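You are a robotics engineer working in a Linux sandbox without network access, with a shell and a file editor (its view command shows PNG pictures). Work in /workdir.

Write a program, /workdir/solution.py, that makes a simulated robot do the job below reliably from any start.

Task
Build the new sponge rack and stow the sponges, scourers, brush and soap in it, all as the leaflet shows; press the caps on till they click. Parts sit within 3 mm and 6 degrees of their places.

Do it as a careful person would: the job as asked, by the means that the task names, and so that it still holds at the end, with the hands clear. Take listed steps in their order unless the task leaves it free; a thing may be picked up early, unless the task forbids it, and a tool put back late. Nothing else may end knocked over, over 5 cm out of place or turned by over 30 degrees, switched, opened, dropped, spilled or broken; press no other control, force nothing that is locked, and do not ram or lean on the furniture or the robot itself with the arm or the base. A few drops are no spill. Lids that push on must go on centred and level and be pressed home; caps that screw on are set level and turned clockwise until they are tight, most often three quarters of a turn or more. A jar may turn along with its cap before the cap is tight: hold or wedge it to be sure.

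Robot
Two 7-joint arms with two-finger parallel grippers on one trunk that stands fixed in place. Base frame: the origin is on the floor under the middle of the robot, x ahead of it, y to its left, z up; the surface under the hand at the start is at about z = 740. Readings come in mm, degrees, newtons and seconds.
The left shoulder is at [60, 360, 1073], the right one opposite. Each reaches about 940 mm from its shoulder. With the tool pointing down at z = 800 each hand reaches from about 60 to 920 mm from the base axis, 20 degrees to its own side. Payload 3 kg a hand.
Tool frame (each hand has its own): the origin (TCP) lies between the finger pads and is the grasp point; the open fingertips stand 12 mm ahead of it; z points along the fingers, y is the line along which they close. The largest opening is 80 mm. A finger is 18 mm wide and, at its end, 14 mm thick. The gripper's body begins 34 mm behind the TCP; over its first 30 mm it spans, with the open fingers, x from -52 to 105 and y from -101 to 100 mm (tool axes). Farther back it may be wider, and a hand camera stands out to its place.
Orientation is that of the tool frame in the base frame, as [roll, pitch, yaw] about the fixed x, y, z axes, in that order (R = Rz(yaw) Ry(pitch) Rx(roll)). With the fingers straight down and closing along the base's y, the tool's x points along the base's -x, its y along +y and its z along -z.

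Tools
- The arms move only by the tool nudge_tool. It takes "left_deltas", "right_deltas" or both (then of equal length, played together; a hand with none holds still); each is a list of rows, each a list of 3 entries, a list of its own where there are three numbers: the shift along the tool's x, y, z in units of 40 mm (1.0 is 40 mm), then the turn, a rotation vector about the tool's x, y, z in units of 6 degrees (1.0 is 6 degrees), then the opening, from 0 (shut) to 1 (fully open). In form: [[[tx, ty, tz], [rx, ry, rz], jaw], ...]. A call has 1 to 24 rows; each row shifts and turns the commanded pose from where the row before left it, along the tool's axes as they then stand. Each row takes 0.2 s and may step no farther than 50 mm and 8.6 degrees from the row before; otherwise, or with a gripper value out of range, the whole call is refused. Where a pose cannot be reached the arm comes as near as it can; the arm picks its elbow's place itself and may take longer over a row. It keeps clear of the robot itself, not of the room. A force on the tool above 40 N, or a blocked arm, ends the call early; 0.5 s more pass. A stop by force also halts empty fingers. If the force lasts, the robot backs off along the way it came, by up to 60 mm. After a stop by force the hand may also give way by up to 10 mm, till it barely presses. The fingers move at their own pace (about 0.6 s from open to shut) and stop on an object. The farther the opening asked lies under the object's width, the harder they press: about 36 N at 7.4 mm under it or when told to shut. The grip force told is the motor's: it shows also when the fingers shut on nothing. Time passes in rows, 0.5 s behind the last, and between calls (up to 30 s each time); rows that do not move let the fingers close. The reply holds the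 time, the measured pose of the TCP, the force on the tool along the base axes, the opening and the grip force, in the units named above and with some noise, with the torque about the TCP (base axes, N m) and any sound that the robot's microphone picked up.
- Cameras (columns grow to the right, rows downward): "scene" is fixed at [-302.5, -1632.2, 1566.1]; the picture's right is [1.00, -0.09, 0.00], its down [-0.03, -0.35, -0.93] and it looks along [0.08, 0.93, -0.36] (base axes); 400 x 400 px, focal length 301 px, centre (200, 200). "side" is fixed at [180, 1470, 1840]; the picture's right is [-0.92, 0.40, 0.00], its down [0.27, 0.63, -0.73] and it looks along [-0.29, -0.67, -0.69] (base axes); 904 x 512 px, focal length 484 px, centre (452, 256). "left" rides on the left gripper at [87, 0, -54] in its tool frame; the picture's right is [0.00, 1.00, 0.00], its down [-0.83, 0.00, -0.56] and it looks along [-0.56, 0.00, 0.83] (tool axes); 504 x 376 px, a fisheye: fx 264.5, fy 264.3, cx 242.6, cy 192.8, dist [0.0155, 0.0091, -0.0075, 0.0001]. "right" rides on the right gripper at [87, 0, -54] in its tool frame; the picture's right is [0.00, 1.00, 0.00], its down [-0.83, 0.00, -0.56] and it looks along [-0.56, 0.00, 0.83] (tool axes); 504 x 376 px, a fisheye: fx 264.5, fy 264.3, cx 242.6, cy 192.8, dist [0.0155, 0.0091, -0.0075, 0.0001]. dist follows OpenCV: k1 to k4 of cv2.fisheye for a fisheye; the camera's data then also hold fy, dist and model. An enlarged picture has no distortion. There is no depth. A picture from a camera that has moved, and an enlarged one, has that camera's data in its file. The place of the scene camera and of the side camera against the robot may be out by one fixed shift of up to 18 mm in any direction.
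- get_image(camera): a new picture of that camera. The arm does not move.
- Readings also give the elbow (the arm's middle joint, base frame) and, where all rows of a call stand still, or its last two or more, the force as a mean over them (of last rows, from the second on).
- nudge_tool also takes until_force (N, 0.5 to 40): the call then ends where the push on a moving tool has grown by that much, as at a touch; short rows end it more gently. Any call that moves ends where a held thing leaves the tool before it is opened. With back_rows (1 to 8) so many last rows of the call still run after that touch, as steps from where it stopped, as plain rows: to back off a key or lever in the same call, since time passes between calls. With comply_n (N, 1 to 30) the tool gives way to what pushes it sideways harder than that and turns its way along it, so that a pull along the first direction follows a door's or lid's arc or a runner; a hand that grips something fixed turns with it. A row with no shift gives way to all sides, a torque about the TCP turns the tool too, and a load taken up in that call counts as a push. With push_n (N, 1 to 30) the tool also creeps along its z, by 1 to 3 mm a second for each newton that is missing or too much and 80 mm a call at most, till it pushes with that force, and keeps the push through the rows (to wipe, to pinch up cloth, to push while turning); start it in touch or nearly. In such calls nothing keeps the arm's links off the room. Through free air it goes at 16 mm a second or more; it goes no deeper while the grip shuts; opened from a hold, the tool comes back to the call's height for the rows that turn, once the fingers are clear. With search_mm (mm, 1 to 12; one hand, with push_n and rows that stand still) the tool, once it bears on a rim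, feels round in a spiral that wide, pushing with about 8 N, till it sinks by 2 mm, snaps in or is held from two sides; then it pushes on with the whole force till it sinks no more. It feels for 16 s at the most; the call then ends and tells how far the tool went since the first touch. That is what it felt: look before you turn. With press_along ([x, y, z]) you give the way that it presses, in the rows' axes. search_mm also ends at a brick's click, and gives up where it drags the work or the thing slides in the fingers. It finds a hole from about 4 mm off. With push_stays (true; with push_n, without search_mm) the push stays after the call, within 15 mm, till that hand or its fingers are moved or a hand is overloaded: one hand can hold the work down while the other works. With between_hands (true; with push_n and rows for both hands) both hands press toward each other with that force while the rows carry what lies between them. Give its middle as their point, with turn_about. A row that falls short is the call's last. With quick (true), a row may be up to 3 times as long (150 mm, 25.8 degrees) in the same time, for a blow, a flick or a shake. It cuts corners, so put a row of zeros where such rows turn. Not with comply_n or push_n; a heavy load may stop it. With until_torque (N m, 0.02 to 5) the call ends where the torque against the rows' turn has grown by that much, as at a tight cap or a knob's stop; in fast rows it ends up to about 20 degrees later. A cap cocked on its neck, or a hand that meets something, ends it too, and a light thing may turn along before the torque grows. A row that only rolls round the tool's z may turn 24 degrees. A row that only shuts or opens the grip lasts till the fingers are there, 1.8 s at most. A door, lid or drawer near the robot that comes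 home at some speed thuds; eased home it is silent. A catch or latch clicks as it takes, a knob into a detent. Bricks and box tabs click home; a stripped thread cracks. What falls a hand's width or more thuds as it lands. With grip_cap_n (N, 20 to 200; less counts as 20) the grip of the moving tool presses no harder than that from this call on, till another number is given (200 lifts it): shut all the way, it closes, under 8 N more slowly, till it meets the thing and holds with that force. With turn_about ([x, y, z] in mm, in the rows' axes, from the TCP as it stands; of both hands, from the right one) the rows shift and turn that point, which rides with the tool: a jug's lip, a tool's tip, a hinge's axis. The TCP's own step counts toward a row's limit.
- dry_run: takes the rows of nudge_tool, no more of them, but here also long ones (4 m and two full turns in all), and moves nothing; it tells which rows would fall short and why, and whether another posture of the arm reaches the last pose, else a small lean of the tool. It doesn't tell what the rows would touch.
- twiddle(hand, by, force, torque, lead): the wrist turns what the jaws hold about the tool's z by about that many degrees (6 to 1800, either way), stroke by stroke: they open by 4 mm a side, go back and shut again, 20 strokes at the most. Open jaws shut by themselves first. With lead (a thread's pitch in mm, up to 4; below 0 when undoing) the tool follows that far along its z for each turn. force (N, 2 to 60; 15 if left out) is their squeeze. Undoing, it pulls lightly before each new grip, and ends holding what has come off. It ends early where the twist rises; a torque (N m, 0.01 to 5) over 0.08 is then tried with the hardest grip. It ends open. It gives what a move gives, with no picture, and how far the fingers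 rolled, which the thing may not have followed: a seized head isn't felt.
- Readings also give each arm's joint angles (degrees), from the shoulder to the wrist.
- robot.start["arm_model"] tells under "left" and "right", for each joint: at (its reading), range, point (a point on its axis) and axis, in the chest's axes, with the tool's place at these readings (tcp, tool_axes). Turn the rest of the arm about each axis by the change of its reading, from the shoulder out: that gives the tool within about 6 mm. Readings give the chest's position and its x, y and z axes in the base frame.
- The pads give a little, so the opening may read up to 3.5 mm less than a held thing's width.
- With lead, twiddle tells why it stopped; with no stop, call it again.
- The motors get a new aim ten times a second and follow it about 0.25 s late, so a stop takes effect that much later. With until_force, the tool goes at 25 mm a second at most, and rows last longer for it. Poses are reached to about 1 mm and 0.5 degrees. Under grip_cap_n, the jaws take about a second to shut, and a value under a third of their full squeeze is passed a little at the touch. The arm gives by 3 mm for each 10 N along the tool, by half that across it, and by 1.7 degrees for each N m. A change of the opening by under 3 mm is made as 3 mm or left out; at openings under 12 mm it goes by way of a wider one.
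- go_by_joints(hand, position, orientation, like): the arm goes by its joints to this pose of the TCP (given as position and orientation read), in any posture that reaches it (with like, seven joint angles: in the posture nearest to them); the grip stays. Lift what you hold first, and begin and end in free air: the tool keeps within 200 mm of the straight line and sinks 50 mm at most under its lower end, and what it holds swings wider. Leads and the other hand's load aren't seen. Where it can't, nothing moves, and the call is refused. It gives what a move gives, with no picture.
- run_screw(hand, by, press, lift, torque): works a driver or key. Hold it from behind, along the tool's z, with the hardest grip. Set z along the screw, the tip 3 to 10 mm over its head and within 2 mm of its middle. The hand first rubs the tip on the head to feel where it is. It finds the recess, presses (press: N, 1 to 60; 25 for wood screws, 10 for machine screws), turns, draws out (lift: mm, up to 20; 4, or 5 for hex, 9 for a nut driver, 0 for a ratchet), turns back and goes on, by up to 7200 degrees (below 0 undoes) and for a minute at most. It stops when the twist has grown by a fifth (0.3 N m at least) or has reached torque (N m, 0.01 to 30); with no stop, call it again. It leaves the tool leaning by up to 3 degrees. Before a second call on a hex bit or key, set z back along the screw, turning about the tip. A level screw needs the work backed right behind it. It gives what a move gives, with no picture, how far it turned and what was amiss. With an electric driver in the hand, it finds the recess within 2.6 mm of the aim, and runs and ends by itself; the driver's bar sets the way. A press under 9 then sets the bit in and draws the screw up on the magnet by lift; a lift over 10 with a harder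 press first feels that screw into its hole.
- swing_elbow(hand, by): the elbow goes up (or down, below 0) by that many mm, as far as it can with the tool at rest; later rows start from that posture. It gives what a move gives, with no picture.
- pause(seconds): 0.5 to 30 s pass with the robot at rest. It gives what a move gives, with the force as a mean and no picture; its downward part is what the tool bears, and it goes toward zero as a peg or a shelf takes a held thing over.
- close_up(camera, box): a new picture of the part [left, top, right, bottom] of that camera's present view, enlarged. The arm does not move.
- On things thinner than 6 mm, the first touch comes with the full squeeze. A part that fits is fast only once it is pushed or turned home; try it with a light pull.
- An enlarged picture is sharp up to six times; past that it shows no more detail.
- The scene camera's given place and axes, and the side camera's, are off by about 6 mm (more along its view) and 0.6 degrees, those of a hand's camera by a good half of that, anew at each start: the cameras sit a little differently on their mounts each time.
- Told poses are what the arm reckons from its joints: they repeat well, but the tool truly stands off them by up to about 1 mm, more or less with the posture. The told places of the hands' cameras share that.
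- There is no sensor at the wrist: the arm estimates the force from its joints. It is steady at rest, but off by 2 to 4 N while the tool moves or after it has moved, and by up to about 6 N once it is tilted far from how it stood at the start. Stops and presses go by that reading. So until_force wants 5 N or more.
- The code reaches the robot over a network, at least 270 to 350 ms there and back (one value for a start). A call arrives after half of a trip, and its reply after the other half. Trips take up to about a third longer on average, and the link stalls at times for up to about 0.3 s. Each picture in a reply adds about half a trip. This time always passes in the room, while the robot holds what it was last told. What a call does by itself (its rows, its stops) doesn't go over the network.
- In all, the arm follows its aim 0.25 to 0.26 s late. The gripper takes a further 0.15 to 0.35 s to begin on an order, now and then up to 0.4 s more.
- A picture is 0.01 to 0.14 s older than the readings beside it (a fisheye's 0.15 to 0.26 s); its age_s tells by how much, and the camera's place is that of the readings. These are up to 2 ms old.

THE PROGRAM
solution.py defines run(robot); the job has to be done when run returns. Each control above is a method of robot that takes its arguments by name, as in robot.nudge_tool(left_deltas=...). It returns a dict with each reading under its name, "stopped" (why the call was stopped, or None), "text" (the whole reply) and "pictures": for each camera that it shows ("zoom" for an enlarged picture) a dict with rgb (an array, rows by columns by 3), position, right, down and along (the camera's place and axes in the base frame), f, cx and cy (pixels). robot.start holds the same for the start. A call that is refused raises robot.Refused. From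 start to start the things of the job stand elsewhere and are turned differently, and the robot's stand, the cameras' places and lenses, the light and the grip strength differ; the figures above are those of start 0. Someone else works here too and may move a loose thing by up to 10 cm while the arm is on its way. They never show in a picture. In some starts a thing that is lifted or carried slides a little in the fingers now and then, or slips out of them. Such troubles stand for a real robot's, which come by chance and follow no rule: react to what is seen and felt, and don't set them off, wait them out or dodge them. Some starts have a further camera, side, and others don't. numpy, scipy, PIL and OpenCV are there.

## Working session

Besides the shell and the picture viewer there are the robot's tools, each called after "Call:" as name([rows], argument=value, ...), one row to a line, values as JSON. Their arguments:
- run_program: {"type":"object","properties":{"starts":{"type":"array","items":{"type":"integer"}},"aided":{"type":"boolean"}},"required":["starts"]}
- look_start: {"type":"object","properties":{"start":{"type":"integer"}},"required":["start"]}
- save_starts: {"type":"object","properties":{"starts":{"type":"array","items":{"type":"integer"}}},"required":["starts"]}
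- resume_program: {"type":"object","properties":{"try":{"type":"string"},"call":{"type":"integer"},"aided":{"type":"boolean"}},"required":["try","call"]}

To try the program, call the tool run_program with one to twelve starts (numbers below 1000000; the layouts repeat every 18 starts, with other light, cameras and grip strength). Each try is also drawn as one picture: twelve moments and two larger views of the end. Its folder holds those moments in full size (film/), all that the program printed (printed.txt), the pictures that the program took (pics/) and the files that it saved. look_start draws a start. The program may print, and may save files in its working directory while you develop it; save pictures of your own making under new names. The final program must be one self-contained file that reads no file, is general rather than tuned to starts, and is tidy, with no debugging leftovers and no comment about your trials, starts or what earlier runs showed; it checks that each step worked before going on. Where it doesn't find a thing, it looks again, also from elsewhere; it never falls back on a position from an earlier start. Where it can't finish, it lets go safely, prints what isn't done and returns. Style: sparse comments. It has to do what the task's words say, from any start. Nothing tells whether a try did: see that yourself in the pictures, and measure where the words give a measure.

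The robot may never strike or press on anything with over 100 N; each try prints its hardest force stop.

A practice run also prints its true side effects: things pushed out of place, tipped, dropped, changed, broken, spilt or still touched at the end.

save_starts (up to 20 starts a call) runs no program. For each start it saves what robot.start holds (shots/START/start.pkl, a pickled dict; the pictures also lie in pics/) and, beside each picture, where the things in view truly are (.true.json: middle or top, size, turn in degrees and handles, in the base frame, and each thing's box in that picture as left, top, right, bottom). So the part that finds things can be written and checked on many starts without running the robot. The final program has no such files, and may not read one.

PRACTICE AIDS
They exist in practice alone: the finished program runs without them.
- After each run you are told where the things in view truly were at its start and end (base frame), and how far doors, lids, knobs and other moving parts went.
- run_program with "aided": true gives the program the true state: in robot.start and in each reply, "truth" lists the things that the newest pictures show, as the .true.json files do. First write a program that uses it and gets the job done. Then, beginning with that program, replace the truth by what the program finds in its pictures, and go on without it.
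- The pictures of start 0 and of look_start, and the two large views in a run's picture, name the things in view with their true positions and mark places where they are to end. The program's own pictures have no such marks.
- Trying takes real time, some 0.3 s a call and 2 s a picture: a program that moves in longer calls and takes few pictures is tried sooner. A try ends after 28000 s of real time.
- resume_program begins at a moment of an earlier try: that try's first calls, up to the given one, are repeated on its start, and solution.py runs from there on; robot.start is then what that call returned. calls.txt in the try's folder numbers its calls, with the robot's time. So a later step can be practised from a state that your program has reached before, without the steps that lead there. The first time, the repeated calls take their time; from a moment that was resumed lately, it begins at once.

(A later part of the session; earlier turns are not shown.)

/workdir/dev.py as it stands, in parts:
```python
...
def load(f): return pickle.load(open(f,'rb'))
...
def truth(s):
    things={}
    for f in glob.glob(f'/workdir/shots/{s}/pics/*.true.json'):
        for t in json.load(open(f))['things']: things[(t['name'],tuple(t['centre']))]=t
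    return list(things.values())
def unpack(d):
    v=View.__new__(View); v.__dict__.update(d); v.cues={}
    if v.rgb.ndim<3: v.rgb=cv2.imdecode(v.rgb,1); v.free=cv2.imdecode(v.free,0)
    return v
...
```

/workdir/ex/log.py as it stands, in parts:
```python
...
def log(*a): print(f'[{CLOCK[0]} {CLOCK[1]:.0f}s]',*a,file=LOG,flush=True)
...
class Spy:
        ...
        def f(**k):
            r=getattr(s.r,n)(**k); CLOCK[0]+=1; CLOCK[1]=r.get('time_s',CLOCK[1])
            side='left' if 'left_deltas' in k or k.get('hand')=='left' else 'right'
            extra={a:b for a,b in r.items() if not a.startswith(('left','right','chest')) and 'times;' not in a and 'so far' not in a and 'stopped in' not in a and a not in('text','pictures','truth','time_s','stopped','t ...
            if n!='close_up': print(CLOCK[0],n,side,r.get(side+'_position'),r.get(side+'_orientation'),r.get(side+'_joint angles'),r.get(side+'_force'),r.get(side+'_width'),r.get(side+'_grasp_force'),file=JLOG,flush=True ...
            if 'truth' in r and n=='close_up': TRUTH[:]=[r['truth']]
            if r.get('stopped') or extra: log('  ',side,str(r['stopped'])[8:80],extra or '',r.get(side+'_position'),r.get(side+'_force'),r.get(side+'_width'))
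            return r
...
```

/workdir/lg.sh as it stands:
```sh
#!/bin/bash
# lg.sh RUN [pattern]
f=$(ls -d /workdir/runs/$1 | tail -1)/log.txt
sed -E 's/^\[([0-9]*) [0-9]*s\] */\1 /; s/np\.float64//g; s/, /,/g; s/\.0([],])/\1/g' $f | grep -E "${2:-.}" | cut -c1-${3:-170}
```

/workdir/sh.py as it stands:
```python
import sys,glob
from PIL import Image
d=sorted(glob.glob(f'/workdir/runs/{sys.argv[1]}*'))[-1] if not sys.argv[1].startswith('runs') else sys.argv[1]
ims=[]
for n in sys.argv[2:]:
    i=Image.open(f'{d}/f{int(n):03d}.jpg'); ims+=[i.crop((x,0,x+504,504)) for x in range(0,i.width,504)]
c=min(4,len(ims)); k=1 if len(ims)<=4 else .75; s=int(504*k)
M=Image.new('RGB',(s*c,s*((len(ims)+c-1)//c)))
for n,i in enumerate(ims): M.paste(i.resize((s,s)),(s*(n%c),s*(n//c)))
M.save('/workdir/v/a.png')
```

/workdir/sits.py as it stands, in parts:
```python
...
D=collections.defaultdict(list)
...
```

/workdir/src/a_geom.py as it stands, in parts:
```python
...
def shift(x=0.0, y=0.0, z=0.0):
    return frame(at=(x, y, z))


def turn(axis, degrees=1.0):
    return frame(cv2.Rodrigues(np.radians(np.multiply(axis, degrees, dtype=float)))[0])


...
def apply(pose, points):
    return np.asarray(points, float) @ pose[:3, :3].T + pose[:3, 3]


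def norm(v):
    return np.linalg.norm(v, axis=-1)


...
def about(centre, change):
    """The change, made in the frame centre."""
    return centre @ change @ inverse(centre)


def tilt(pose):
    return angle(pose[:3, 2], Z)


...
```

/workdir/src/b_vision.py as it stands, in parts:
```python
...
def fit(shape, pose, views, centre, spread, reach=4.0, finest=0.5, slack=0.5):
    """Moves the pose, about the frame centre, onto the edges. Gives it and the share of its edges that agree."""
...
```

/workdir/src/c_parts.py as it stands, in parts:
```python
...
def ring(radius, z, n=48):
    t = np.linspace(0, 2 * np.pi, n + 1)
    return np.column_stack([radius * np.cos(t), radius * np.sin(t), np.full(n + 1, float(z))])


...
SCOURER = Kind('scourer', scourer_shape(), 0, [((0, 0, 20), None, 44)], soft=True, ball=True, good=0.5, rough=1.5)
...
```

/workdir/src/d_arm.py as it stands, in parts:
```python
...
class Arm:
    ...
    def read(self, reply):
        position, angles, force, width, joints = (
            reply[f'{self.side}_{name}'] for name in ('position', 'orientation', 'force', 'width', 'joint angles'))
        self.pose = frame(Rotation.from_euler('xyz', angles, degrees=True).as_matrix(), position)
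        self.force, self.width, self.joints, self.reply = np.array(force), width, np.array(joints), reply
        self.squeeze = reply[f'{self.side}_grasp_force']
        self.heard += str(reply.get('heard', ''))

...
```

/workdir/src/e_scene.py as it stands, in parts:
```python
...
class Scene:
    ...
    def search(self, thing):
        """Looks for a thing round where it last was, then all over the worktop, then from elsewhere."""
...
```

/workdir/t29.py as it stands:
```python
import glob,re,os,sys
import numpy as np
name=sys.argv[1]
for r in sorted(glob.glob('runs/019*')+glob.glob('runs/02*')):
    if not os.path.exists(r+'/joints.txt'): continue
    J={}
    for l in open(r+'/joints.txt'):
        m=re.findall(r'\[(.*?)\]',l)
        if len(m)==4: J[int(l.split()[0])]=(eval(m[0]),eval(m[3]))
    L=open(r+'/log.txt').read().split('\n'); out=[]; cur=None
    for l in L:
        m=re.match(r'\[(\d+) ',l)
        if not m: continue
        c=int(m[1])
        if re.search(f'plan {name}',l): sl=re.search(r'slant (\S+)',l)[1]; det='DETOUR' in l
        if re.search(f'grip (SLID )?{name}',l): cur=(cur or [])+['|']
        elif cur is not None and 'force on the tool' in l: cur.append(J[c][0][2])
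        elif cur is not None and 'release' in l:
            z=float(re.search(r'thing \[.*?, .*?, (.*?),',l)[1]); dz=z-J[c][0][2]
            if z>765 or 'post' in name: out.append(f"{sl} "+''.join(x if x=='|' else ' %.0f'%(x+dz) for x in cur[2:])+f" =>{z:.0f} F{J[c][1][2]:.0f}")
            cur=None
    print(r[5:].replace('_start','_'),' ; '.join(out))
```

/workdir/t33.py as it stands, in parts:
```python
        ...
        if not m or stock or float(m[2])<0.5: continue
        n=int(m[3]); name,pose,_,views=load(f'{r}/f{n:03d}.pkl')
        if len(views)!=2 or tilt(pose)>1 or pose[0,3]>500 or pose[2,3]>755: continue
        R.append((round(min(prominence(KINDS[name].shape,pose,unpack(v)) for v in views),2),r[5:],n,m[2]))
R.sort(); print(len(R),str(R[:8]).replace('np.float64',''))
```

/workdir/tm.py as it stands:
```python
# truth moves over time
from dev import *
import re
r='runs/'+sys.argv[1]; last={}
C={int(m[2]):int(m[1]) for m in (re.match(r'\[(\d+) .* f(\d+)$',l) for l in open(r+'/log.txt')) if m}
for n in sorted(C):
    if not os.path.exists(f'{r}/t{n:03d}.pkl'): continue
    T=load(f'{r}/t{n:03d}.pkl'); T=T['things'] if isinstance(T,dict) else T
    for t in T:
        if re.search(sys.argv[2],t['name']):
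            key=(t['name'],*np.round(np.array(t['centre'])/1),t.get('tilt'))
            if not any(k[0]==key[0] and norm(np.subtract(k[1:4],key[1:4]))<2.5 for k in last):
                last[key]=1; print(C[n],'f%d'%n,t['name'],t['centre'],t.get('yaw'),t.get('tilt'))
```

```bash
cd /workdir && ./lg.sh 025_start48 . 150 | awk '$1>=1120 && $1<=1262' | grep -vE "== adv|rearr| fit |make_room|cand" | sed 's/in row.*as was a//' ; cat > j.sh <<'E'
#!/bin/bash
awk -v a=$2 -v b=$3 '$1>=a && $1<=b {print $1,substr($3,1,1),$4 $5 $6,$7 $8 $9,$17 $18 $19,$20,$21}' /workdir/runs/$1/joints.txt
E
chmod +x j.sh; ./j.sh 025_start48 1246 1256; python tm.py 025_start48 scourer | tail -14; python sh.py 025_start48 $(./lg.sh 025_start48 'refine scourer' | awk '$1==1155||$1==1216{print substr($NF,2)}') 465
```

```text
1124 refine brush basket [506.9,303.9,869.9,90,0] 0.66 [0.3,0.5,-0.7] f436
1128 refine scourer [633.9,-90,743.3,0,0] 0.90 [-0.1,0.4,-1.6] f437
1128 plan scourer left  slant 0->0 yaw -45->-75 grip [0,0,26] open 64 50 goal [506.7,216.5,872.2,-30,0] 0.3s
1133 refine scourer [634,-90.9,743.4,0,0] 0.63 [0.1,-0.9,0.2] f438
1133 refine scourer [633.9,-90.4,743.3,0,0] 0.79 [-0,0.5,-0.1] f439
1140 picked width 35.0 17.4
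1141 TRUE wire scourer in tool [0.3,-0.3,6.5] est [-1.7,-0,6.8] -121.0 44
1141 grip scourer [0.68] best 0.68 [0.2,-0.2,0.3] [-0,0,-0] f441
1144 TRUE wire scourer in tool [-0.2,-0.2,6.3] est [-1.7,0,6.8] -151.0 44
1144 grip scourer [0.75] best 0.75 [0.1,-0.2,0.3] [0,-0,0] f442
1147 left s  [506.6,218.5,899] [0.8,-0.7,2.6] 34.9
1147 release [ 0.8 -0.7  2.6] width 34.9 thing [507.2,216.8,875.1,-30.3,0.3]
1155 refine scourer [507.9,217.2,876.5,-30.3,0] 0.64 [0.8,0.4,1.4] f443
1155 MISS scourer [1.2,0.8] 4.3 0.0
1157 plan scourer left  slant 0->0 yaw -75->-75 grip [0,0,26] open 52 50 goal [506.3,216.2,872.2,-30,0] 0.6s
1161 refine brush basket [506.5,304,870.3,90,0] 0.70 [-0.4,0.2,0.5] f445
1165 refine scourer [507.1,218.1,878.6,-30.3,0] 0.73 [-0.8,0.8,2] f446
1165 plan scourer left  slant 0->0 yaw -75->-75 grip [0,0,26] open 52 50 goal [506,216.3,872.4,-30,0] 0.5s
1169 refine scourer [507,216.3,878.1,-30.3,0] 0.66 [-0.1,-1.8,-0.4] f447
1169 refine scourer [507.2,217.9,879.2,-30.3,0] 0.70 [0.2,1.6,1] f448
1176 picked width 34.5 16.5
1177 TRUE wire scourer in tool [2,0.1,10.9] est [1.6,0,7.7] -150.0 46
1177 grip scourer [0.61] best 0.61 [-0.1,0.4,-0.6] [0,-0,-0] f450
1179 TRUE wire scourer in tool [1,0.8,11.5] est [1.6,0,7.7] -149.0 46
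1179 grip scourer [0.65] best 0.68 [0.1,0,-0.7] [0,-0,-0] f451
1182 left s  [506.8,214.2,903.7] [1.4,0.7,1.6] 34.3
1184 TRUE wire scourer in tool [1.7,0.2,10.8] est [1.6,0,7.7] -149.0 46
1184 grip scourer [0.65] best 0.65 [-0.1,0.4,-0.6] [0,-0,-0] f452
1187 left s  [509,214.2,904.1] [2,0.7,1.8] 34.3
1189 TRUE wire scourer in tool [1.5,0.6,10.7] est [1.6,0,7.7] -149.0 46
1189 grip scourer [0.58] best 0.58 [-0.1,0.4,-0.6] [0,-0,-0] f453
1192 left s  [505.2,216.4,904.2] [1.5,-0.3,0.9] 34.3
1194 TRUE wire scourer in tool [1.4,0.7,10.5] est [1.6,0,7.7] -149.0 46
1194 grip scourer [0.65] best 0.65 [-0,0.2,-0.4] [0,-0,-0] f454
1197 left s  [504.3,215.6,904.1] [0.4,1.4,1.3] 34.3
1199 TRUE wire scourer in tool [1.2,0.3,11.2] est [1.6,0,7.7] -149.0 46
1199 grip scourer [0.72] best 0.72 [-0.1,0.3,-0.6] [0,-0,-0] f455
1202 left s  [507.5,212.6,904] [0.6,-0.4,1.7] 34.3
1203 TROUBLE in advance the scourer does not go down into its place
1205 release [1.3 0.5 3.6] width 34.3 thing [505.7,218.6,879.1,-30.2,0.1]
1216 refine scourer [504.8,221.6,879.1,-30.2,0] 0.22 [-0.9,3.1,-0] f458
1216 SEARCH scourer
1232 refine scourer [487.5,220.8,872.7,0,0] 0.88 [1,0.8,-1] f459
1232 plan scourer left  slant 0->0 yaw 90->90 grip [0,0,26] open 72 50 goal [506,216.3,872.4,-0,0] 0.4s
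1236 refine brush basket [505.6,303.1,870.5,90.1,0] 0.73 [-0.9,-0.9,0.2] f460
1241 refine scourer [487.8,221.1,871.8,0,0] 0.85 [0.3,0.3,-0.9] f461
1241 plan scourer left  slant 0->0 yaw 90->-270 grip [0,0,26] open 72 50 goal [505.7,215.8,872.5,0.1,0] 0.4s
1246 refine scourer [487.5,220.6,873.7,0,0] 0.94 [-0.3,-0.5,1.9] f462
1246 refine scourer [488,220.7,873.1,0,0] 0.85 [0.5,0.2,-0.6] f463
1253 left  {'heard': 'pop'} [488.3,222.1,941] [0.9,4,-5.3] 37.1
1254 picked width 37.1 16.9
1255 TRUE wire scourer in tool [-0.4,-1.4,5.7] est [0.9,-0,7.4] -165.0 8
1255 grip scourer [0.52] best 0.52 [-0,0.5,0.3] [0,0,-0] f465
1258 TRUE wire scourer in tool [-1,-1.1,5.6] est [0.9,0,7.4] -165.0 6
1258 grip scourer [0.44] best 0.44 [0,0.2,0.1] [-0,0,-0] f466
1261 release [0.2 0.4 1.6] width 36.9 thing [505.5,216.6,872.1,-0.2,0.4]
1247 l [488.6,221.1,943.3] [-179.8,0.2,-90.1] [1.7,0.6,0.8] 72.1 0.0
1248 l [488.7,220.9,897.5] [-179.8,0.2,-90.1] [1.8,-0.1,1.9] 72.1 0.0
1250 l [489.2,221.1,898.0] [-179.9,0.3,-90.0] [-0.4,0.1,0.8] 36.9 16.8
1251 l [489.0,221.1,901.2] [-179.9,0.1,-90.0] [0.3,0.4,-2.3] 37.1 16.5
1252 l [488.9,221.1,901.3] [-179.9,0.3,-90.0] [0.2,0.4,-2.1] 37.1 16.4
1253 l [488.3,222.1,941.0] [-180.0,0.2,-90.1] [0.9,4.0,-5.3] 37.1 16.2
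1254 l [488.6,220.6,943.7] [-179.9,-0.1,-90.0] [1.3,2.9,-4.0] 37.1 16.9
1256 l [506.9,215.1,934.3] [-179.7,-0.2,-90.2] [0.9,1.1,-1.3] 36.9 16.7
108 f0 wire scourer [658.0, 2.0, 757.0] 48.0 0
108 f0 wire scourer [635.0, -89.0, 761.0] -121.0 46
1141 f441 wire scourer [633.0, -91.0, 806.0] -121.0 44
1144 f442 wire scourer [506.0, 217.0, 925.0] -151.0 44
1155 f443 wire scourer [507.0, 218.0, 893.0] -151.0 46
1177 f450 wire scourer [506.0, 219.0, 938.0] -150.0 46
1179 f451 wire scourer [506.0, 215.0, 920.0] -149.0 46
1194 f454 wire scourer [506.0, 219.0, 921.0] -149.0 46
1212 f456 wire scourer [487.0, 221.0, 889.0] -159.0 0
1255 f465 wire scourer [490.0, 221.0, 938.0] -165.0 8
1269 f467 wire scourer [584.0, 197.0, 835.0] 178.0 70
1840 f497 wire scourer [587.0, 197.0, 833.0] 178.0 71
4337 f636 wire scourer [628.0, 211.0, 825.0] 171.0 25
```

View /workdir/v/a.png

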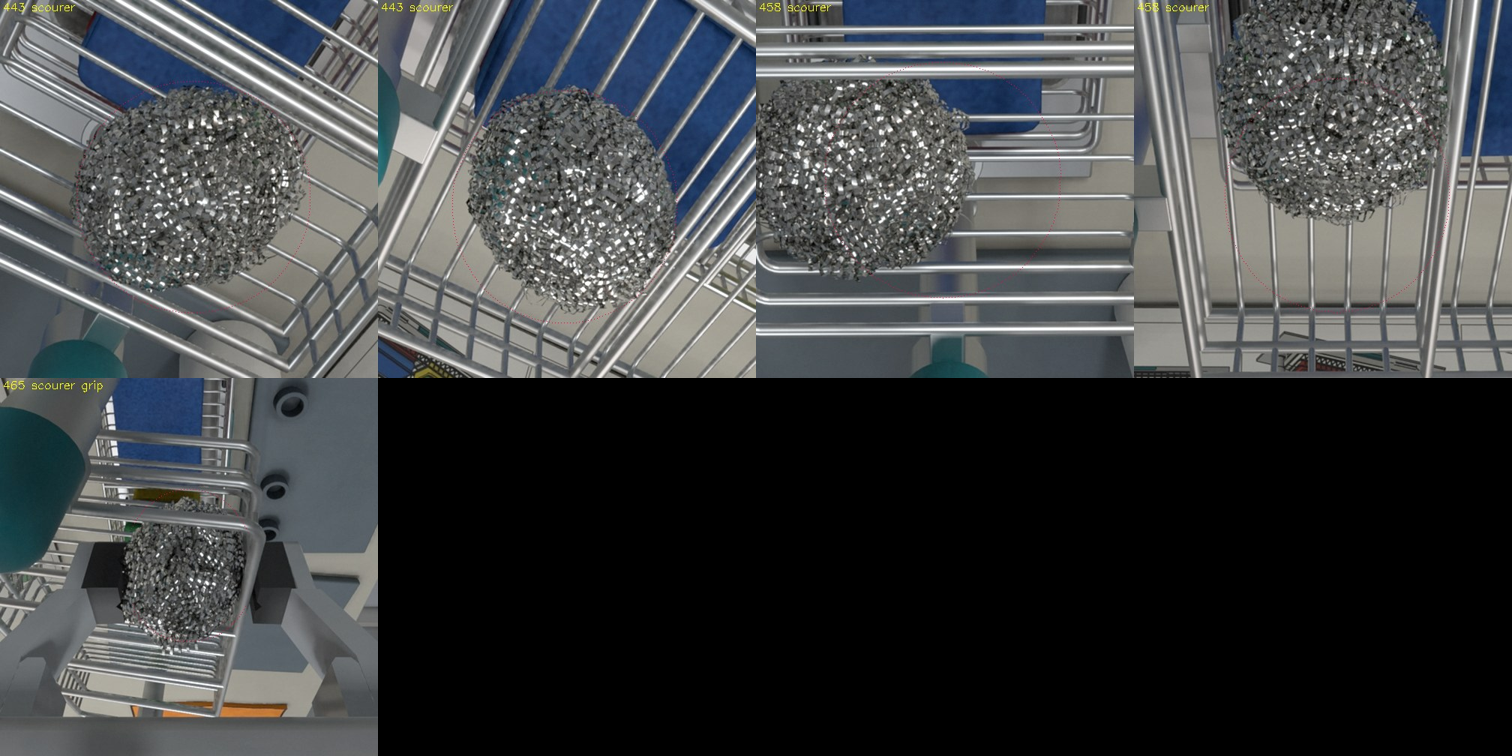

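```bash
cd /workdir && ./lg.sh 025_start42 . 160 | awk '$1>=205 && $1<=330' | grep -vE "== adv|rearr| fit |make_room|STOCK" | sed 's/in row.*as was a//' | head -60;  python tm.py 025_start42 'base|short|sponge basket' | head -24
```

```text
205 plan drip pan right  slant 0->0 yaw -92->-269 grip [0,41,17] open 15 8 goal [522.9,110.1,745.3,-88.7,0] 0.5s
213 refine base [522.4,110.2,738.6,-88.8,0] 0.56 [-0.6,0.1,0.3] f75
219 refine drip pan [326.7,67.4,748.9,88,0] 0.96 [0.1,-0.1,0.7] f76
219 plan drip pan right  slant 0->0 yaw -92->-269 grip [0,41,17] open 15 8 goal [522.4,110.2,745.6,-88.8,0] 0.5s
223 refine drip pan [327.5,67.9,748.9,87.9,0] 0.88 [0.8,0.5,-0.1] f77
223 refine drip pan [326.9,67.6,749.2,88,0] 0.92 [-0.6,-0.3,0.3] f78
225 right in row 12 (right hand): the force on the tool changed by as much as was   [285.6,68.3,766.5] [1.2,-1,0] 14.8
230 picked width 2.2 32.9
231 TRUE drip pan in tool [0.1,40.3,8.7] est [0.6,41,9.2] -92.0 0
231 grip drip pan [0.65] best 0.65 [0.1,-0.1,0.6] [-0.1,-0,-0.2] f80
234 TRUE drip pan in tool [0.4,40.5,8.8] est [0.6,41,9.2] 91.0 1
234 grip drip pan [0.61] best 0.61 [-0.1,0.1,0.7] [-0,0.1,-0.3] f81
237 release [ 0.4 -1.5  0.7] width 2.2 thing [522.1,110.7,746,-89.1,0.1]
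245 refine drip pan [521,111.2,745.7,-88.9,0] 0.81 [-1.1,0.5,-0.3] f82
245 MISS drip pan [-1.4,1] 0.1 0.1
249 plan drip pan left  slant 0->0 yaw -89->-89 grip [0,41,17] open 15 8 goal [522.9,109.9,745.6,-88.8,0] 0.1s
254 refine base [522.4,109.8,738.9,-88.7,0] 0.46 [0.1,-0.4,0.3] f88
258 refine drip pan [521.6,110.9,746.3,-88.8,0] 0.82 [0.6,-0.3,0.5] f89
258 plan drip pan left  slant 0->0 yaw -89->-89 grip [0,41,17] open 15 8 goal [522.9,109.5,745.9,-88.7,0] 0.0s
264 refine drip pan [520.9,111.4,746.6,-88.7,0] 0.95 [-0.7,0.5,0.3] f90
264 refine drip pan [521.4,111.1,746.6,-88.7,0] 0.85 [0.5,-0.2,0] f91
272 picked width 2.2 33.1
273 TRUE drip pan in tool [-1.5,-40.7,8.3] est [-0.7,-41,8.6] 91.0 0
273 grip drip pan [0.51] best 0.55 [0,-0.2,-0.3] [-0.2,-0.1,0.2] f93
275 TRUE drip pan in tool [-2,-40.9,8.4] est [-0.7,-41,8.6] 91.0 0
275 grip drip pan [0.51] best 0.55 [0.1,-0.2,-0.3] [-0.1,-0.1,0.2] f94
278 left s  [564.3,110.6,768.2] [-1.6,-0.7,1.6] 2.2
280 TRUE drip pan in tool [-1.3,-39.9,8] est [-0.7,-41,8.6] 92.0 0
280 grip drip pan [0.5] best 0.57 [0.1,-0.2,0.1] [-0.4,0,0.2] f95
283 left s  [565.7,110.9,769.2] [-0.6,-0.4,0.1] 2.2
285 TRUE drip pan in tool [-1.4,-40,8.2] est [-0.7,-41,8.6] 92.0 0
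285 grip drip pan [0.53] best 0.58 [0.1,-0.2,0.3] [-0.3,0.1,0.2] f96
288 left s  [564.4,113.2,768.3] [-0.5,-0.7,1] 2.2
290 TRUE drip pan in tool [-1.6,-40.8,8.1] est [-0.7,-41,8.6] 91.0 0
290 grip drip pan [0.52] best 0.66 [0,-0.3,0.2] [-0.4,0.1,0.3] f97
293 release [-0.8  1.3  2.5] width 2.2 thing [521.1,109.4,746.6,-88.4,0.2]
301 refine drip pan [520.7,108.1,745.8,-88.7,0] 0.91 [-0.4,-1.3,-0.8] f98
301 MISS drip pan [-1.8,-1.8] 0.1 0.0
304 plan drip pan left  slant 0->0 yaw -89->-89 grip [0,41,17] open 15 8 goal [523,110.5,745.9,-88.7,0] 0.1s
308 refine base [522.7,109.8,738.6,-88.6,0] 0.40 [0.3,-0,-0.4] f104
312 refine drip pan [520.8,108.3,745.7,-88.7,0] 0.89 [0.1,0.3,-0.1] f105
312 plan drip pan left  slant 0->0 yaw -89->-89 grip [-0,41,17] open 15 8 goal [523.3,110.5,745.6,-88.6,0] 0.1s
316 refine drip pan [520.5,108.5,746.5,-88.7,0] 0.95 [-0.2,0.2,0.8] f106
316 refine drip pan [520.7,108.5,746.3,-88.7,0] 0.89 [0.2,-0,-0.2] f107
323 picked width 2.2 33.2
324 TRUE drip pan in tool [-0.6,-40.6,8.4] est [-0.4,-41,8.7] 92.0 0
324 grip drip pan [0.52] best 0.53 [0,-0,-0.2] [-0.1,-0.1,0.1] f109
326 TRUE drip pan in tool [-0.5,-40.3,8.3] est [-0.4,-41,8.7] 92.0 0
326 grip drip pan [0.5] best 0.56 [-0,-0.2,0.3] [-0.1,0.1,0.2] f110
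329 left s  [564.8,112,768.4] [-0.8,-0.4,0.3] 2.2
330 left in row 4 (left hand): the held thing left the tool; the commanded pose i  [563.5,112.8,796.7] [-0.5,-0.5,-1.4] 0.0
330 TROUBLE in advance the left arm was stopped: stopped in row 4 (left hand): the held thing left the tool; the commanded pose is now the measured one
105 f0 rack base [523.0, 110.0, 753.0] -89.0 0
105 f0 sponge basket [445.0, 355.0, 765.0] 3.0 0
105 f0 short post [402.0, 154.0, 786.0] -87.0 0
105 f0 short post [406.0, 64.0, 786.0] -87.0 0
472 f129 sponge basket [444.0, 353.0, 809.0] 3.0 0
474 f130 sponge basket [520.0, 104.0, 788.0] -88.0 1
490 f134 sponge basket [516.0, 102.0, 789.0] -89.0 2
529 f147 sponge basket [445.0, 351.0, 812.0] 3.0 0
536 f149 sponge basket [519.0, 104.0, 792.0] -88.0 2
544 f151 sponge basket [518.0, 107.0, 792.0] -88.0 2
548 f152 sponge basket [516.0, 104.0, 795.0] -88.0 3
560 f153 sponge basket [446.0, 351.0, 765.0] 4.0 0
586 f165 sponge basket [446.0, 361.0, 810.0] 4.0 0
588 f166 sponge basket [518.0, 116.0, 787.0] 91.0 1
616 f171 sponge basket [445.0, 360.0, 765.0] 4.0 0
644 f183 sponge basket [444.0, 370.0, 788.0] 5.0 31
656 f184 rack base [515.0, 72.0, 753.0] -85.0 0
656 f184 sponge basket [437.0, 398.0, 765.0] 3.0 0
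776 f215 sponge basket [436.0, 403.0, 809.0] 4.0 0
778 f216 sponge basket [511.0, 78.0, 787.0] 95.0 1
790 f219 sponge basket [509.0, 80.0, 788.0] 96.0 1
806 f221 sponge basket [438.0, 401.0, 765.0] 3.0 0
837 f235 sponge basket [438.0, 397.0, 802.0] 3.0 11
840 f236 rack base [505.0, 71.0, 753.0] -86.0 0
```

```bash
cd /workdir && cat sits.py | head -30; cat > t35.py <<'E'
from dev import *
import re
out=[]
for r in sorted(glob.glob('runs/019*')+glob.glob('runs/02*')):
    if not os.path.exists(r+'/log.txt'): continue
    L=open(r+'/log.txt').read().split('\n')
    for l,nxt in zip(L,L[1:]):
        m=re.search(r'refine drip pan .* f(\d+)$',l); k=re.search(r'(SITS|MISS) drip pan (.*)',nxt)
        if m and k and os.path.exists(f'{r}/t{int(m[1]):03d}.pkl'):
            T=load(f'{r}/t{int(m[1]):03d}.pkl'); T={t['name']:t for t in (T['things'] if isinstance(T,dict) else T)}
            if 'drip pan' in T and 'rack base' in T: out.append(f"{r[6:].replace('_start','_')} {k[1][0]}{k[2]} T{np.subtract(T['drip pan']['centre'],T['rack base']['centre']).astype(int).tolist()}".replace(', ',','))
print('; '.join(out))
E
python t35.py; python t29.py 'drip pan' >/dev/null; sed -i "s/if z>765 or 'post' in name/if z>765 or name!='cap'/" t29.py; python t29.py 'drip pan' | sed 's/0->0 //g' | tr '\n' '/' | cut -c1-1500
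```

```text
import pickle,glob,re,sys,collections,os
import numpy as np
NAMES={'scourer':'wire scourer','brush':'pot brush','soap':'soap dispenser'}
XS={'drip pan':[0],'sponge basket':[0],'brush basket':[0],'short post':[-134,134],'tall post':[-134,134],'yellow sponge':[-58],'green sponge':[-58],'red sponge':[58],'blue sponge':[58],'scourer':[87,29],'brush':[-29],'soap':[-87]}
D=collections.defaultdict(list)
for pat in sys.argv[1:]:
  for r in sorted(glob.glob('runs/'+pat)):
    if not os.path.exists(r+'/t000.pkl'): continue
    L=open(r+'/log.txt').read().split('\n'); base=None; goal={}
    for f in sorted(glob.glob(r+'/t*.pkl'))[::10]:
        T=pickle.load(open(f,'rb')); T=T['things'] if isinstance(T,dict) else T
        base=base or next((t for t in T if t['name']=='rack base'),None)
    for i,l in enumerate(L):
        m=re.search(r'(SITS|MISS) (.*?) \[(.*?), (.*?)\]',l); p=re.search(r'refine .*?\[(.*?), (.*?),.* f(\d+)',L[i-1])
        if not m or not p or m[2]=='cap': continue
        T=pickle.load(open(f'{r}/t{int(p[3]):03d}.pkl','rb')); T=T['things'] if isinstance(T,dict) else T
        name=NAMES.get(m[2],m[2].replace(' sponge',' dish sponge')); est=np.array([float(p[1]),float(p[2])])
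        c=[t for t in T if t['name']==name]
        if not c: continue
        t=min(c,key=lambda t:np.linalg.norm(t['centre'][:2]-est)); a=np.radians(base['yaw'])
        err=min((np.array(t['centre'][:2])-base['centre'][:2]-x*np.array([np.cos(a),np.sin(a)]) for x in XS[m[2]]),key=np.linalg.norm)
        if np.linalg.norm(err)<8: D['sponge' if m[2].endswith(' sponge') else 'post' if 'post' in m[2] else 'basket' if 'basket' in m[2] else m[2]].append([*err,float(m[3]),float(m[4]),*(est-t['centre'][:2])])
for k,v in D.items():
    v=np.array(v); f=lambda a:'%s±%s'%(a.mean(0).round(1).tolist(),a.std(0).round(1).tolist())
    print('%-9s n%d true %s max %.1f | seen %s | seen-true %s | abs meas err %s'%(k,len(v),f(v[:,:2]),np.linalg.norm(v[:,:2],axis=1).max(),f(v[:,2:4]),f(v[:,2:4]-v[:,:2]),f(v[:,4:])))
19_11 S[1.5,-0.2] 0.4 0.1 T[1,0,2]; 19_12 M[0.3,1.4] 6.0 1.6 T[0,2,5]; 19_12 S[-1.0,-0.6] 0.1 0.1 T[-2,0,2]; 19_16 S[-0.4,0.1] 0.1 0.2 T[0,0,2]; 19_4 S[0.8,0.7] 0.5 0.4 T[0,0,2]; 19_5 S[-0.6,0.8] 0.0 0.0 T[-1,1,2]; 19_6 S[0.5,1.3] 0.2 0.2 T[1,1,2]; 21_10 M[2.6,3.8] 7.8 2.2 T[2,3,6]; 21_10 S[0.3,-1.4] 0.1 0.0 T[1,-2,2]; 21_13 S[2.1,0.7] 0.8 0.0 T[1,1,2]; 21_14 S[0.4,1.4] 0.0 0.3 T[1,2,2]; 21_7 S[-0.6,0.6] 0.0 0.2 T[0,0,2]; 21_8 S[0.3,-1.2] 0.0 0.1 T[0,-1,2]; 21_9 S[1.8,0.7] 0.1 0.1 T[2,1,2]; 22_13 S[1.4,0.1] 0.2 0.1 T[1,1,2]; 22_14 M[1.8,0.4] 0.3 0.1 T[1,1,2]; 22_14 S[1.4,0.3] 0.3 0.1 T[2,1,2]; 22_17 S[-0.5,-0.5] 0.2 0.1 T[-1,-1,2]; 22_22 S[-0.6,-0.3] 0.4 0.2 T[-2,0,2]; 22_23 M[-1.4,1.2] 0.5 0.4 T[-1,1,2]; 22_23 S[0.6,-0.2] 0.4 0.2 T[1,-1,2]; 22_24 M[0.5,-4.2] 6.5 1.6 T[-1,-4,5]; 22_24 M[1.3,1.5] 0.6 0.1 T[1,1,2]; 22_24 S[-1.3,-1.1] 0.2 0.1 T[-2,-1,2]; 22_8 M[0.1,1.3] 6.2 1.7 T[0,2,5]; 22_8 M[1.1,3.3] 5.9 1.5 T[1,3,5]; 22_8 S[0.4,0.0] 0.2 0.1 T[0,0,2]; 23_15 M[1.8,0.3] 0.2 0.0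 T[1,0,2]; 23_15 S[-0.9,-1.1] 0.1 0.2 T[-1,-1,2]; 23_17 S[0.4,1.4] 0.3 0.0 T[0,1,2]; 23_19 S[1.1,0.7] 0.6 0.0 T[1,1,2]; 23_21 S[-0.2,1.1] 0.2 0.1 T[0,1,2]; 23_29 M[0.0,1.1] 5.7 1.6 T[-1,1,5]; 23_29 S[-0.3,-0.7] 0.2 0.4 T[-1,-1,2]; 23_34 S[-0.0,0.6] 0.6 0.6 T[0,0,2]; 23_8 M[1.7,-1.1] 0.4 0.1 T[1,-1,2]; 23_8 S[1.3,-0.5] 0.1 0.1 T[1,-1,2]; 23_8 S[1.4,-1.4] 0.5 0.1 T[1,-1,2]; 24_36 S[0.9,0.2] 0.5 0.2 T[0,1,2]; 24_37 S[1.2,-0.0] 0.0 0.1 T[1,0,2]; 24_38 S[0.9,-0.2] 0.1 0.1 T[0,0,2]; 24_40 S[-0.3,0.2] 0.2 0.1 T[-1,0,2]; 24_40 S[-1.0,-0.2] 0.1 0.1 T[-1,0,2]; 24_43 S[-0.8,-1.1] 0.4 0.1 T[-1,-1,2]; 24_43 S[-0.1,-0.2] 0.6 0.2 T[-1,-1,2]; 24_45 S[0.7,-1.1] 0.3 0.1 T[1,-1,2]; 24_45 S[0.4,-1.4] 0.2 0.1 T[1,-1,2]; 24_46 S[1.0,0.5] 0.6 0.0 T[1,1,2]; 24_48 S[-0.5,-0.4] 0.3 0.1 T[-1,0,2]; 24_48 S[-0.1,-0.8] 0.5 0.4 T[0,0,2]; 25_37 M[1.2,1.2] 0.0 0.2 T[1,1,2]; 25_37 S[0.6,-0.6] 0.1 0.1 T[0,-1,2]; 25_40 S[0.2,-0.8] 0.5 0.5 T[0,0,2]; 25_40 S[0.8,-0.5] 0.4 0.4 T[0,0,2]; 25_41 M[1.1,1.4] 6.3 1.7 T[2,2,5]; 25_41 S[-0.1,-1.0] 0.2 0.0 T[0,-1,2]; 25_42 M[-1.4,1.0] 0.1 0.1 T[-2,1,2]; 25_42 M[-1.8,-1.8] 0.1 0.0 T[-1,-2,2]; 25_44 S[0.0,0.8] 0.3 0.3 T[0,1,2]; 25_44 S[0.1,1.2] 0.6 0.3 T[0,1,2]; 25_47 M[1.7,3.0] 6.0 1.6 T[1,3,5]; 25_47 S[0.5,-1.3] 0.0 0.0 T[0,-1,2]; 25_48 S[-0.4,0.2] 0.4 0.6 T[0,0,2]; 25_48 S[-0.3,1.1] 0.1 0.6 T[0,0,2]; 25_49 S[1.5,-0.4] 0.1 0.1 T[1,0,2]
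019_11  =>747 F4/019_12 10->10  750 =>750 F4 ; 2->0  =>746 F6/019_16  =>747 F2/019_4  748 =>748 F2/019_5  =>746 F3/019_6 10->10  =>749 F3 ; 10->10  749 =>749 F-1/021_10 10->10  =>750 F2 ; 10->10  745| =>747 F5 ; 2->0  =>746 F5/021_13  =>747 F1/021_14 10->10  750| 753 =>750 F3 ; 10->10  752| 752 =>749 F2 ;  =>747 F4/021_7  =>745 F2/021_8 10->10  747 =>747 F-1/021_9 10->10  =>746 F1/022_13  =>747 F1/022_14  =>745 F2/022_15  753| 753 =>751 F2 ;  752| 752 =>751 F0 ;  753| 754 =>753 F1 ;  753| 753 =>750 F3/022_17 10->10  748 =>748 F-1/022_22  748 =>748 F-0/022_23  =>747 F1 ;  747 =>747 F1/022_24  =>745 F2 ; 2->0  752| =>746 F4 ;  =>747 F4/022_8 10->10  749 =>749 F-2 ; 2->0  749 =>749 F2 ; 2->0  =>758 F2/023_15  =>747 F1 ;  747 =>747 F2/023_17 10->10  754| 754| 750 =>750 F-1/023_19 10->10  =>746 F6/023_21 10->10  750| 750| =>747 F2/023_29  =>746 F1 ; 8->10  =>748 F6/023_30 /023_34 10->10  747 =>747 F1/023_8 10->10  =>746 F4 ;  =>746 F3/024_36 10->10  =>747 F5/024_37 10->10  =>748 F3/024_38  =>747 F0/024_40  747 =>747 F-1/024_43  748 =>748 F-0/024_45 10->10  =>747 F3/024_46  =>747 F-1/024_48  749 =>749 F1/025_37 10->10  =>747 F4 ;  =>747 F7/025_40  =>745 F-1/025_41  750 =>750 F2 ; 2->0  =>745 F1/025_42  =>746 F1 ;  752| 753| 752| =>747 F2 ;  751|| 774| 774| 774| 774| 774 =>758 F6 ;  768| 768| 768| 767| 766 =>762 F1 ;  777| 777| 777| 777| 777 =>761 F-1 ;  830 806 =>806 F1 ;  770| 770| 770| 770| 769 =>759 F-0 ; 10->10  770| 771| 772| 773| 771 820 820 =>820 F0 ;  771| 771| 770| 767| 76
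```

```bash
cd /workdir && cat >> sits.py <<'E'
v=np.vstack([D[k] for k in ('sponge','scourer','brush','soap')]); t=np.linalg.norm(v[:,:2],axis=1); s=np.linalg.norm(v[:,2:4],axis=1)
for a,b in (0,1),(1,1.5),(1.5,1.8),(1.8,2.1),(2.1,2.5),(2.5,9):
    k=(s>=a)&(s<b); print(a,b,k.sum(),'true>2.6:',(t[k]>2.6).sum(),'>3:',(t[k]>3).sum())
E
python sits.py '023*' '024*' '025*'; for s in 40 47; do ./lg.sh 025_start$s 'INJECT drop|yellow|NO plan' 150 | awk '/INJECT drop yel/{f=1} f' | head -8; done;  ./lg.sh 025_start49 . 150 | grep -B8 -A3 "no clear way" | grep -v " fit "; ./lg.sh 025_start44 . 150 | grep -B3 -A10 "TROUBLE.*held thing" | grep -v " fit "
```

```text
drip pan  n38 true [0.1, 0.0]±[0.9, 1.0] max 3.2 | seen [0.3, -0.0]±[0.9, 1.0] | seen-true [0.3, -0.0]±[0.4, 0.4] | abs meas err [0.1, 0.2]±[0.6, 0.6]
post      n83 true [-0.1, 0.1]±[0.7, 0.4] max 1.7 | seen [0.0, 0.0]±[0.6, 0.6] | seen-true [0.1, -0.1]±[0.7, 0.7] | abs meas err [-0.0, -0.0]±[0.5, 0.5]
basket    n46 true [-0.0, -0.0]±[0.5, 0.4] max 1.0 | seen [0.2, 0.1]±[0.6, 0.5] | seen-true [0.3, 0.1]±[0.6, 0.5] | abs meas err [0.1, 0.1]±[0.7, 0.6]
sponge    n123 true [-0.2, -0.6]±[0.8, 1.4] max 7.5 | seen [-0.0, -0.2]±[0.7, 1.3] | seen-true [0.2, 0.4]±[0.7, 0.7] | abs meas err [0.1, 0.4]±[0.7, 0.7]
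scourer   n83 true [0.1, -0.4]±[0.9, 1.4] max 6.5 | seen [-0.1, -0.4]±[0.8, 1.2] | seen-true [-0.2, -0.0]±[0.8, 0.6] | abs meas err [-0.1, -0.3]±[0.7, 0.5]
brush     n37 true [-0.1, -0.4]±[1.2, 1.0] max 2.7 | seen [-0.4, -0.2]±[0.9, 0.7] | seen-true [-0.3, 0.2]±[0.7, 0.5] | abs meas err [-0.1, -0.1]±[0.6, 0.3]
soap      n34 true [0.6, 0.0]±[1.2, 1.1] max 4.0 | seen [0.1, 0.1]±[0.8, 1.0] | seen-true [-0.5, 0.1]±[0.9, 0.5] | abs meas err [-0.4, -0.2]±[0.6, 0.3]
0 1 141 true>2.6: 4 >3: 0
1 1.5 70 true>2.6: 2 >3: 0
1.5 1.8 28 true>2.6: 0 >3: 0
1.8 2.1 16 true>2.6: 5 >3: 5
2.1 2.5 7 true>2.6: 0 >3: 0
2.5 9 15 true>2.6: 10 >3: 9
451 INJECT drop yellow sponge [511.3,-53.8,863.8,92.1,0.1]
454 SEARCH yellow sponge
466 cand yellow sponge [[468.4,-54.7,747.2,98.1,2.7],[470.6,-67.2,748.2,98.5,5.3]] 0s
470 refine yellow sponge [471.2,-52.6,754.4,98.5,0] 0.31 [2.9,2.7,7.2] f204
474 refine yellow sponge [473.3,-68.4,753.3,98.3,0] 0.28 [3.8,-1.9,5.2] f205
474 cand yellow sponge [[469.8,-50.7,774.3,98.1,3.3],[493.6,-47.1,775.3,97.2,4.4],[455.5,-70.1,772.7,7.7,2.4]] 1s
478 refine yellow sponge [469.1,-52,773.4,98.1,0] 0.48 [-0.8,-0.5,-0.9] f206
483 refine yellow sponge [493.4,-49.8,772.5,97.7,0] 0.28 [-0.4,-1.7,-2.7] f207
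515 INJECT drop yellow sponge [684.6,48.6,864,97,0.4]
518 SEARCH yellow sponge
532 cand yellow sponge [[684.6,49.1,749.8,96.5,6.6],[670.9,33.8,747.9,6.8,4.7],[690.5,7.7,748.2,96.1,5.6]] 1s
536 refine yellow sponge [684.8,50.4,748.6,96.5,0] 0.80 [-0.1,-0.2,-1] f184
536 == advance yellow sponge 1
544 fit yellow sponge 0.92 [0.1,-0,-0.1] [-0,0,0.1] f187
544 NO plan 10s
554 refine yellow sponge [683.9,49.5,746.6,96.6,0] 0.78 [-0.9,-0.9,-2] f196
1489 refine soap [742.7,-153.3,739,121.5,0] 0.77 [-0.2,0.1,0.1] f504
1489 plan soap right  slant 15->15 yaw 16->-194 grip [-0,-1,88] open 41 27 goal [628.5,199.2,870.7,-89.1,0] 0.4s
1493 refine soap [742.3,-152.9,739.8,120.5,0] 0.72 [-0.4,0.4,0.9] f505
1493 refine soap [742.5,-153.1,739.7,120.4,0] 0.79 [0.2,-0.3,-0.2] f506
1500 picked width 21.1 35.1
1501 TRUE soap dispenser in tool [-8,0.5,35.7] est [-7.9,-0,35.5] 120.0 0
1501 grip soap [0.6] best 0.60 [-0.3,0.3,-0.2] [0.2,0.1,-0] f508
1501 TROUBLE in advance no clear way for the right arm
1503 release [-1.3  0.2  0.9] width 21.1 thing [743.4,-152.4,739.7,120.4,0.1]
1508 == advance soap 1
301 TRUE tall post in tool [57.9,31.8,11.8] est [-1.1,-0,16.7] -90.0 0
301 grip cap [0.6] best 0.60 [0.3,0,0.1] [-0.3,-0.9,-0] f100
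303 right in row 13 (right hand): the held thing left the tool; the commanded pose {'heard': 'thud'} [307.6,82.8,870.7] [-1,1.3,0.6] 8.9
303 TROUBLE in make_room the right arm was stopped: stopped in row 13 (right hand): the held thing left the tool; the commanded pose is now the measur
304 SEARCH cap
316 cand cap [[292.6,172.5,761,-0.2,97.1],[308.7,171.9,761.2,0.1,97.7],[281.1,165,757.6,-89.4,88.6]] 0s
322 rearrange left [-33,-84,83,156,67,93,111]
324 rearranged left [39,-31,1,145,1,66,-200]
326 refine cap [292.5,171.7,760.1,1.6,90] 0.86 [0.2,-0.8,0.3] f101
326 make_room False
326 == advance drip pan 2
330 refine drip pan [524.9,201.3,745.9,-89.8,0] 0.85 [0.1,0.4,0.3] f102
330 SITS drip pan [0.1,1.2] 0.6 0.3
330 == advance short post 0
```

```bash
cd /workdir && python - <<'E'
from dev import *
for s in sorted(int(os.path.basename(d)) for d in glob.glob('shots/*')):
    o=[(t['name'].split()[-1][:5],t.get('tilt')) for t in truth(s) if (t.get('tilt') or 0)>3]
    print(s,str(o).replace("'",'').replace(', ',' '),end='; ')
E
cat > t36.py <<'E'
from dev import *
import re
R=[]
for r in sorted(glob.glob('runs/019*')+glob.glob('runs/02*')):
    if not os.path.exists(r+'/log.txt'): continue
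    for l in open(r+'/log.txt'):
        m=re.search(r'refine scourer \[.*?\] (\d\.\d\d) .* f(\d+)$',l)
        if not m: continue
        n=int(m[2]); name,pose,_,views=load(f'{r}/f{n:03d}.pkl')
        if len(views)!=2 or not os.path.exists(f'{r}/t{n:03d}.pkl'): continue
        T=load(f'{r}/t{n:03d}.pkl'); T=T['things'] if isinstance(T,dict) else T; mid=apply(pose,SCOURER.middle)
        t=[t for t in T if 'scourer' in t['name'] and norm(np.array(t['centre'])-mid)<8]
        if t and ((t[0].get('tilt') or 0)>5 or n%5==0): R.append((r[6:].replace('_start','_'),n,pose,views,t[0]))
pickle.dump(R,open('/tmp/sc.pkl','wb'))
k=SCOURER; out=[]
for r,n,pose,views,t in R:
    views=[unpack(v) for v in views]; c=shift(*apply(pose,k.middle))
    p0,s0=fit(k.shape,pose,views,c,[4,4,4,0,0,0],6,1.5)
    p1,s1=max((fit(k.shape,about(c,turn(w))@pose,views,c,[4,4,4,15,15,15],6,1.5) for w in [np.zeros(3),*ring(35,0,6)[:6]]),key=lambda f:f[1])
    out.append((t.get('tilt') or 0,round(tilt(p1)),round(s0,2),round(s1,2),r,n,(apply(p0,k.middle)-t['centre']).round().astype(int).tolist(),(apply(p1,k.middle)-t['centre']).round().astype(int).tolist()))
out.sort()
F=np.array([o[1:4] for o in out if o[0]<=5],float); print('flat',len(F),np.percentile(F[:,0],[50,90,100]),np.percentile(F[:,1]/F[:,2],[0,5,20,50]))
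for o in out:
    if o[0]>5: print(str(o).replace('np.float64',''))
E
python t36.py
```

```text
0 [(baske 7) (brush 18)]; 1 [(brush 19)]; 2 [(baske 10) (brush 17)]; 3 [(spong 15) (brush 22)]; 4 [(spong 11)]; 5 [(spong 9)]; 6 [(brush 15)]; 7 [(baske 5) (spong 10)]; 8 [(baske 6) (spong 9)]; 9 []; 10 [(brush 17) (scour 27)]; 11 [(brush 15)]; 12 [(brush 19) (scour 46)]; 13 [(baske 5) (brush 19)]; 14 [(spong 10) (brush 22)]; 15 [(baske 8)]; 16 [(spong 8) (dispe 90) (brush 20)]; 17 []; flat 90 [13.  29.1 37. ] [0.94318182 0.96208333 0.97777778 0.98930451]
(12, 21, (0.83), (0.92), '24_46', 251, [1, 0, -4], [0, 1, -2])
(12, 33, (0.84), (0.87), '24_46', 248, [0, 0, -2], [-1, 1, -1])
(26, 34, (0.79), (0.94), '21_10', 141, [-1, 0, -2], [0, 1, -1])
(27, 32, (0.93), (0.95), '21_10', 10, [0, 0, 0], [1, 0, 0])
(27, 36, (0.79), (0.91), '24_46', 10, [1, 0, -4], [1, 1, -3])
(27, 38, (0.75), (0.94), '24_46', 242, [0, 0, -4], [1, 0, -3])
(46, 40, (0.89), (0.94), '25_48', 437, [-1, -1, -1], [0, -1, 0])
(46, 45, (0.63), (0.96), '25_48', 443, [1, -1, 1], [0, -1, -1])
(46, 46, (0.73), (0.93), '25_48', 446, [0, 0, 3], [0, 0, 1])
(46, 46, (0.76), (0.89), '25_48', 11, [-1, -1, 1], [-1, -2, -1])
(46, 51, (0.63), (0.95), '24_48', 11, [-2, -1, -1], [0, -1, 0])
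(46, 54, (0.58), (0.93), '23_30', 11, [2, 0, -1], [0, -1, -2])
(46, 56, (0.61), (0.95), '19_12', 11, [2, 0, 1], [0, 0, -2])
```

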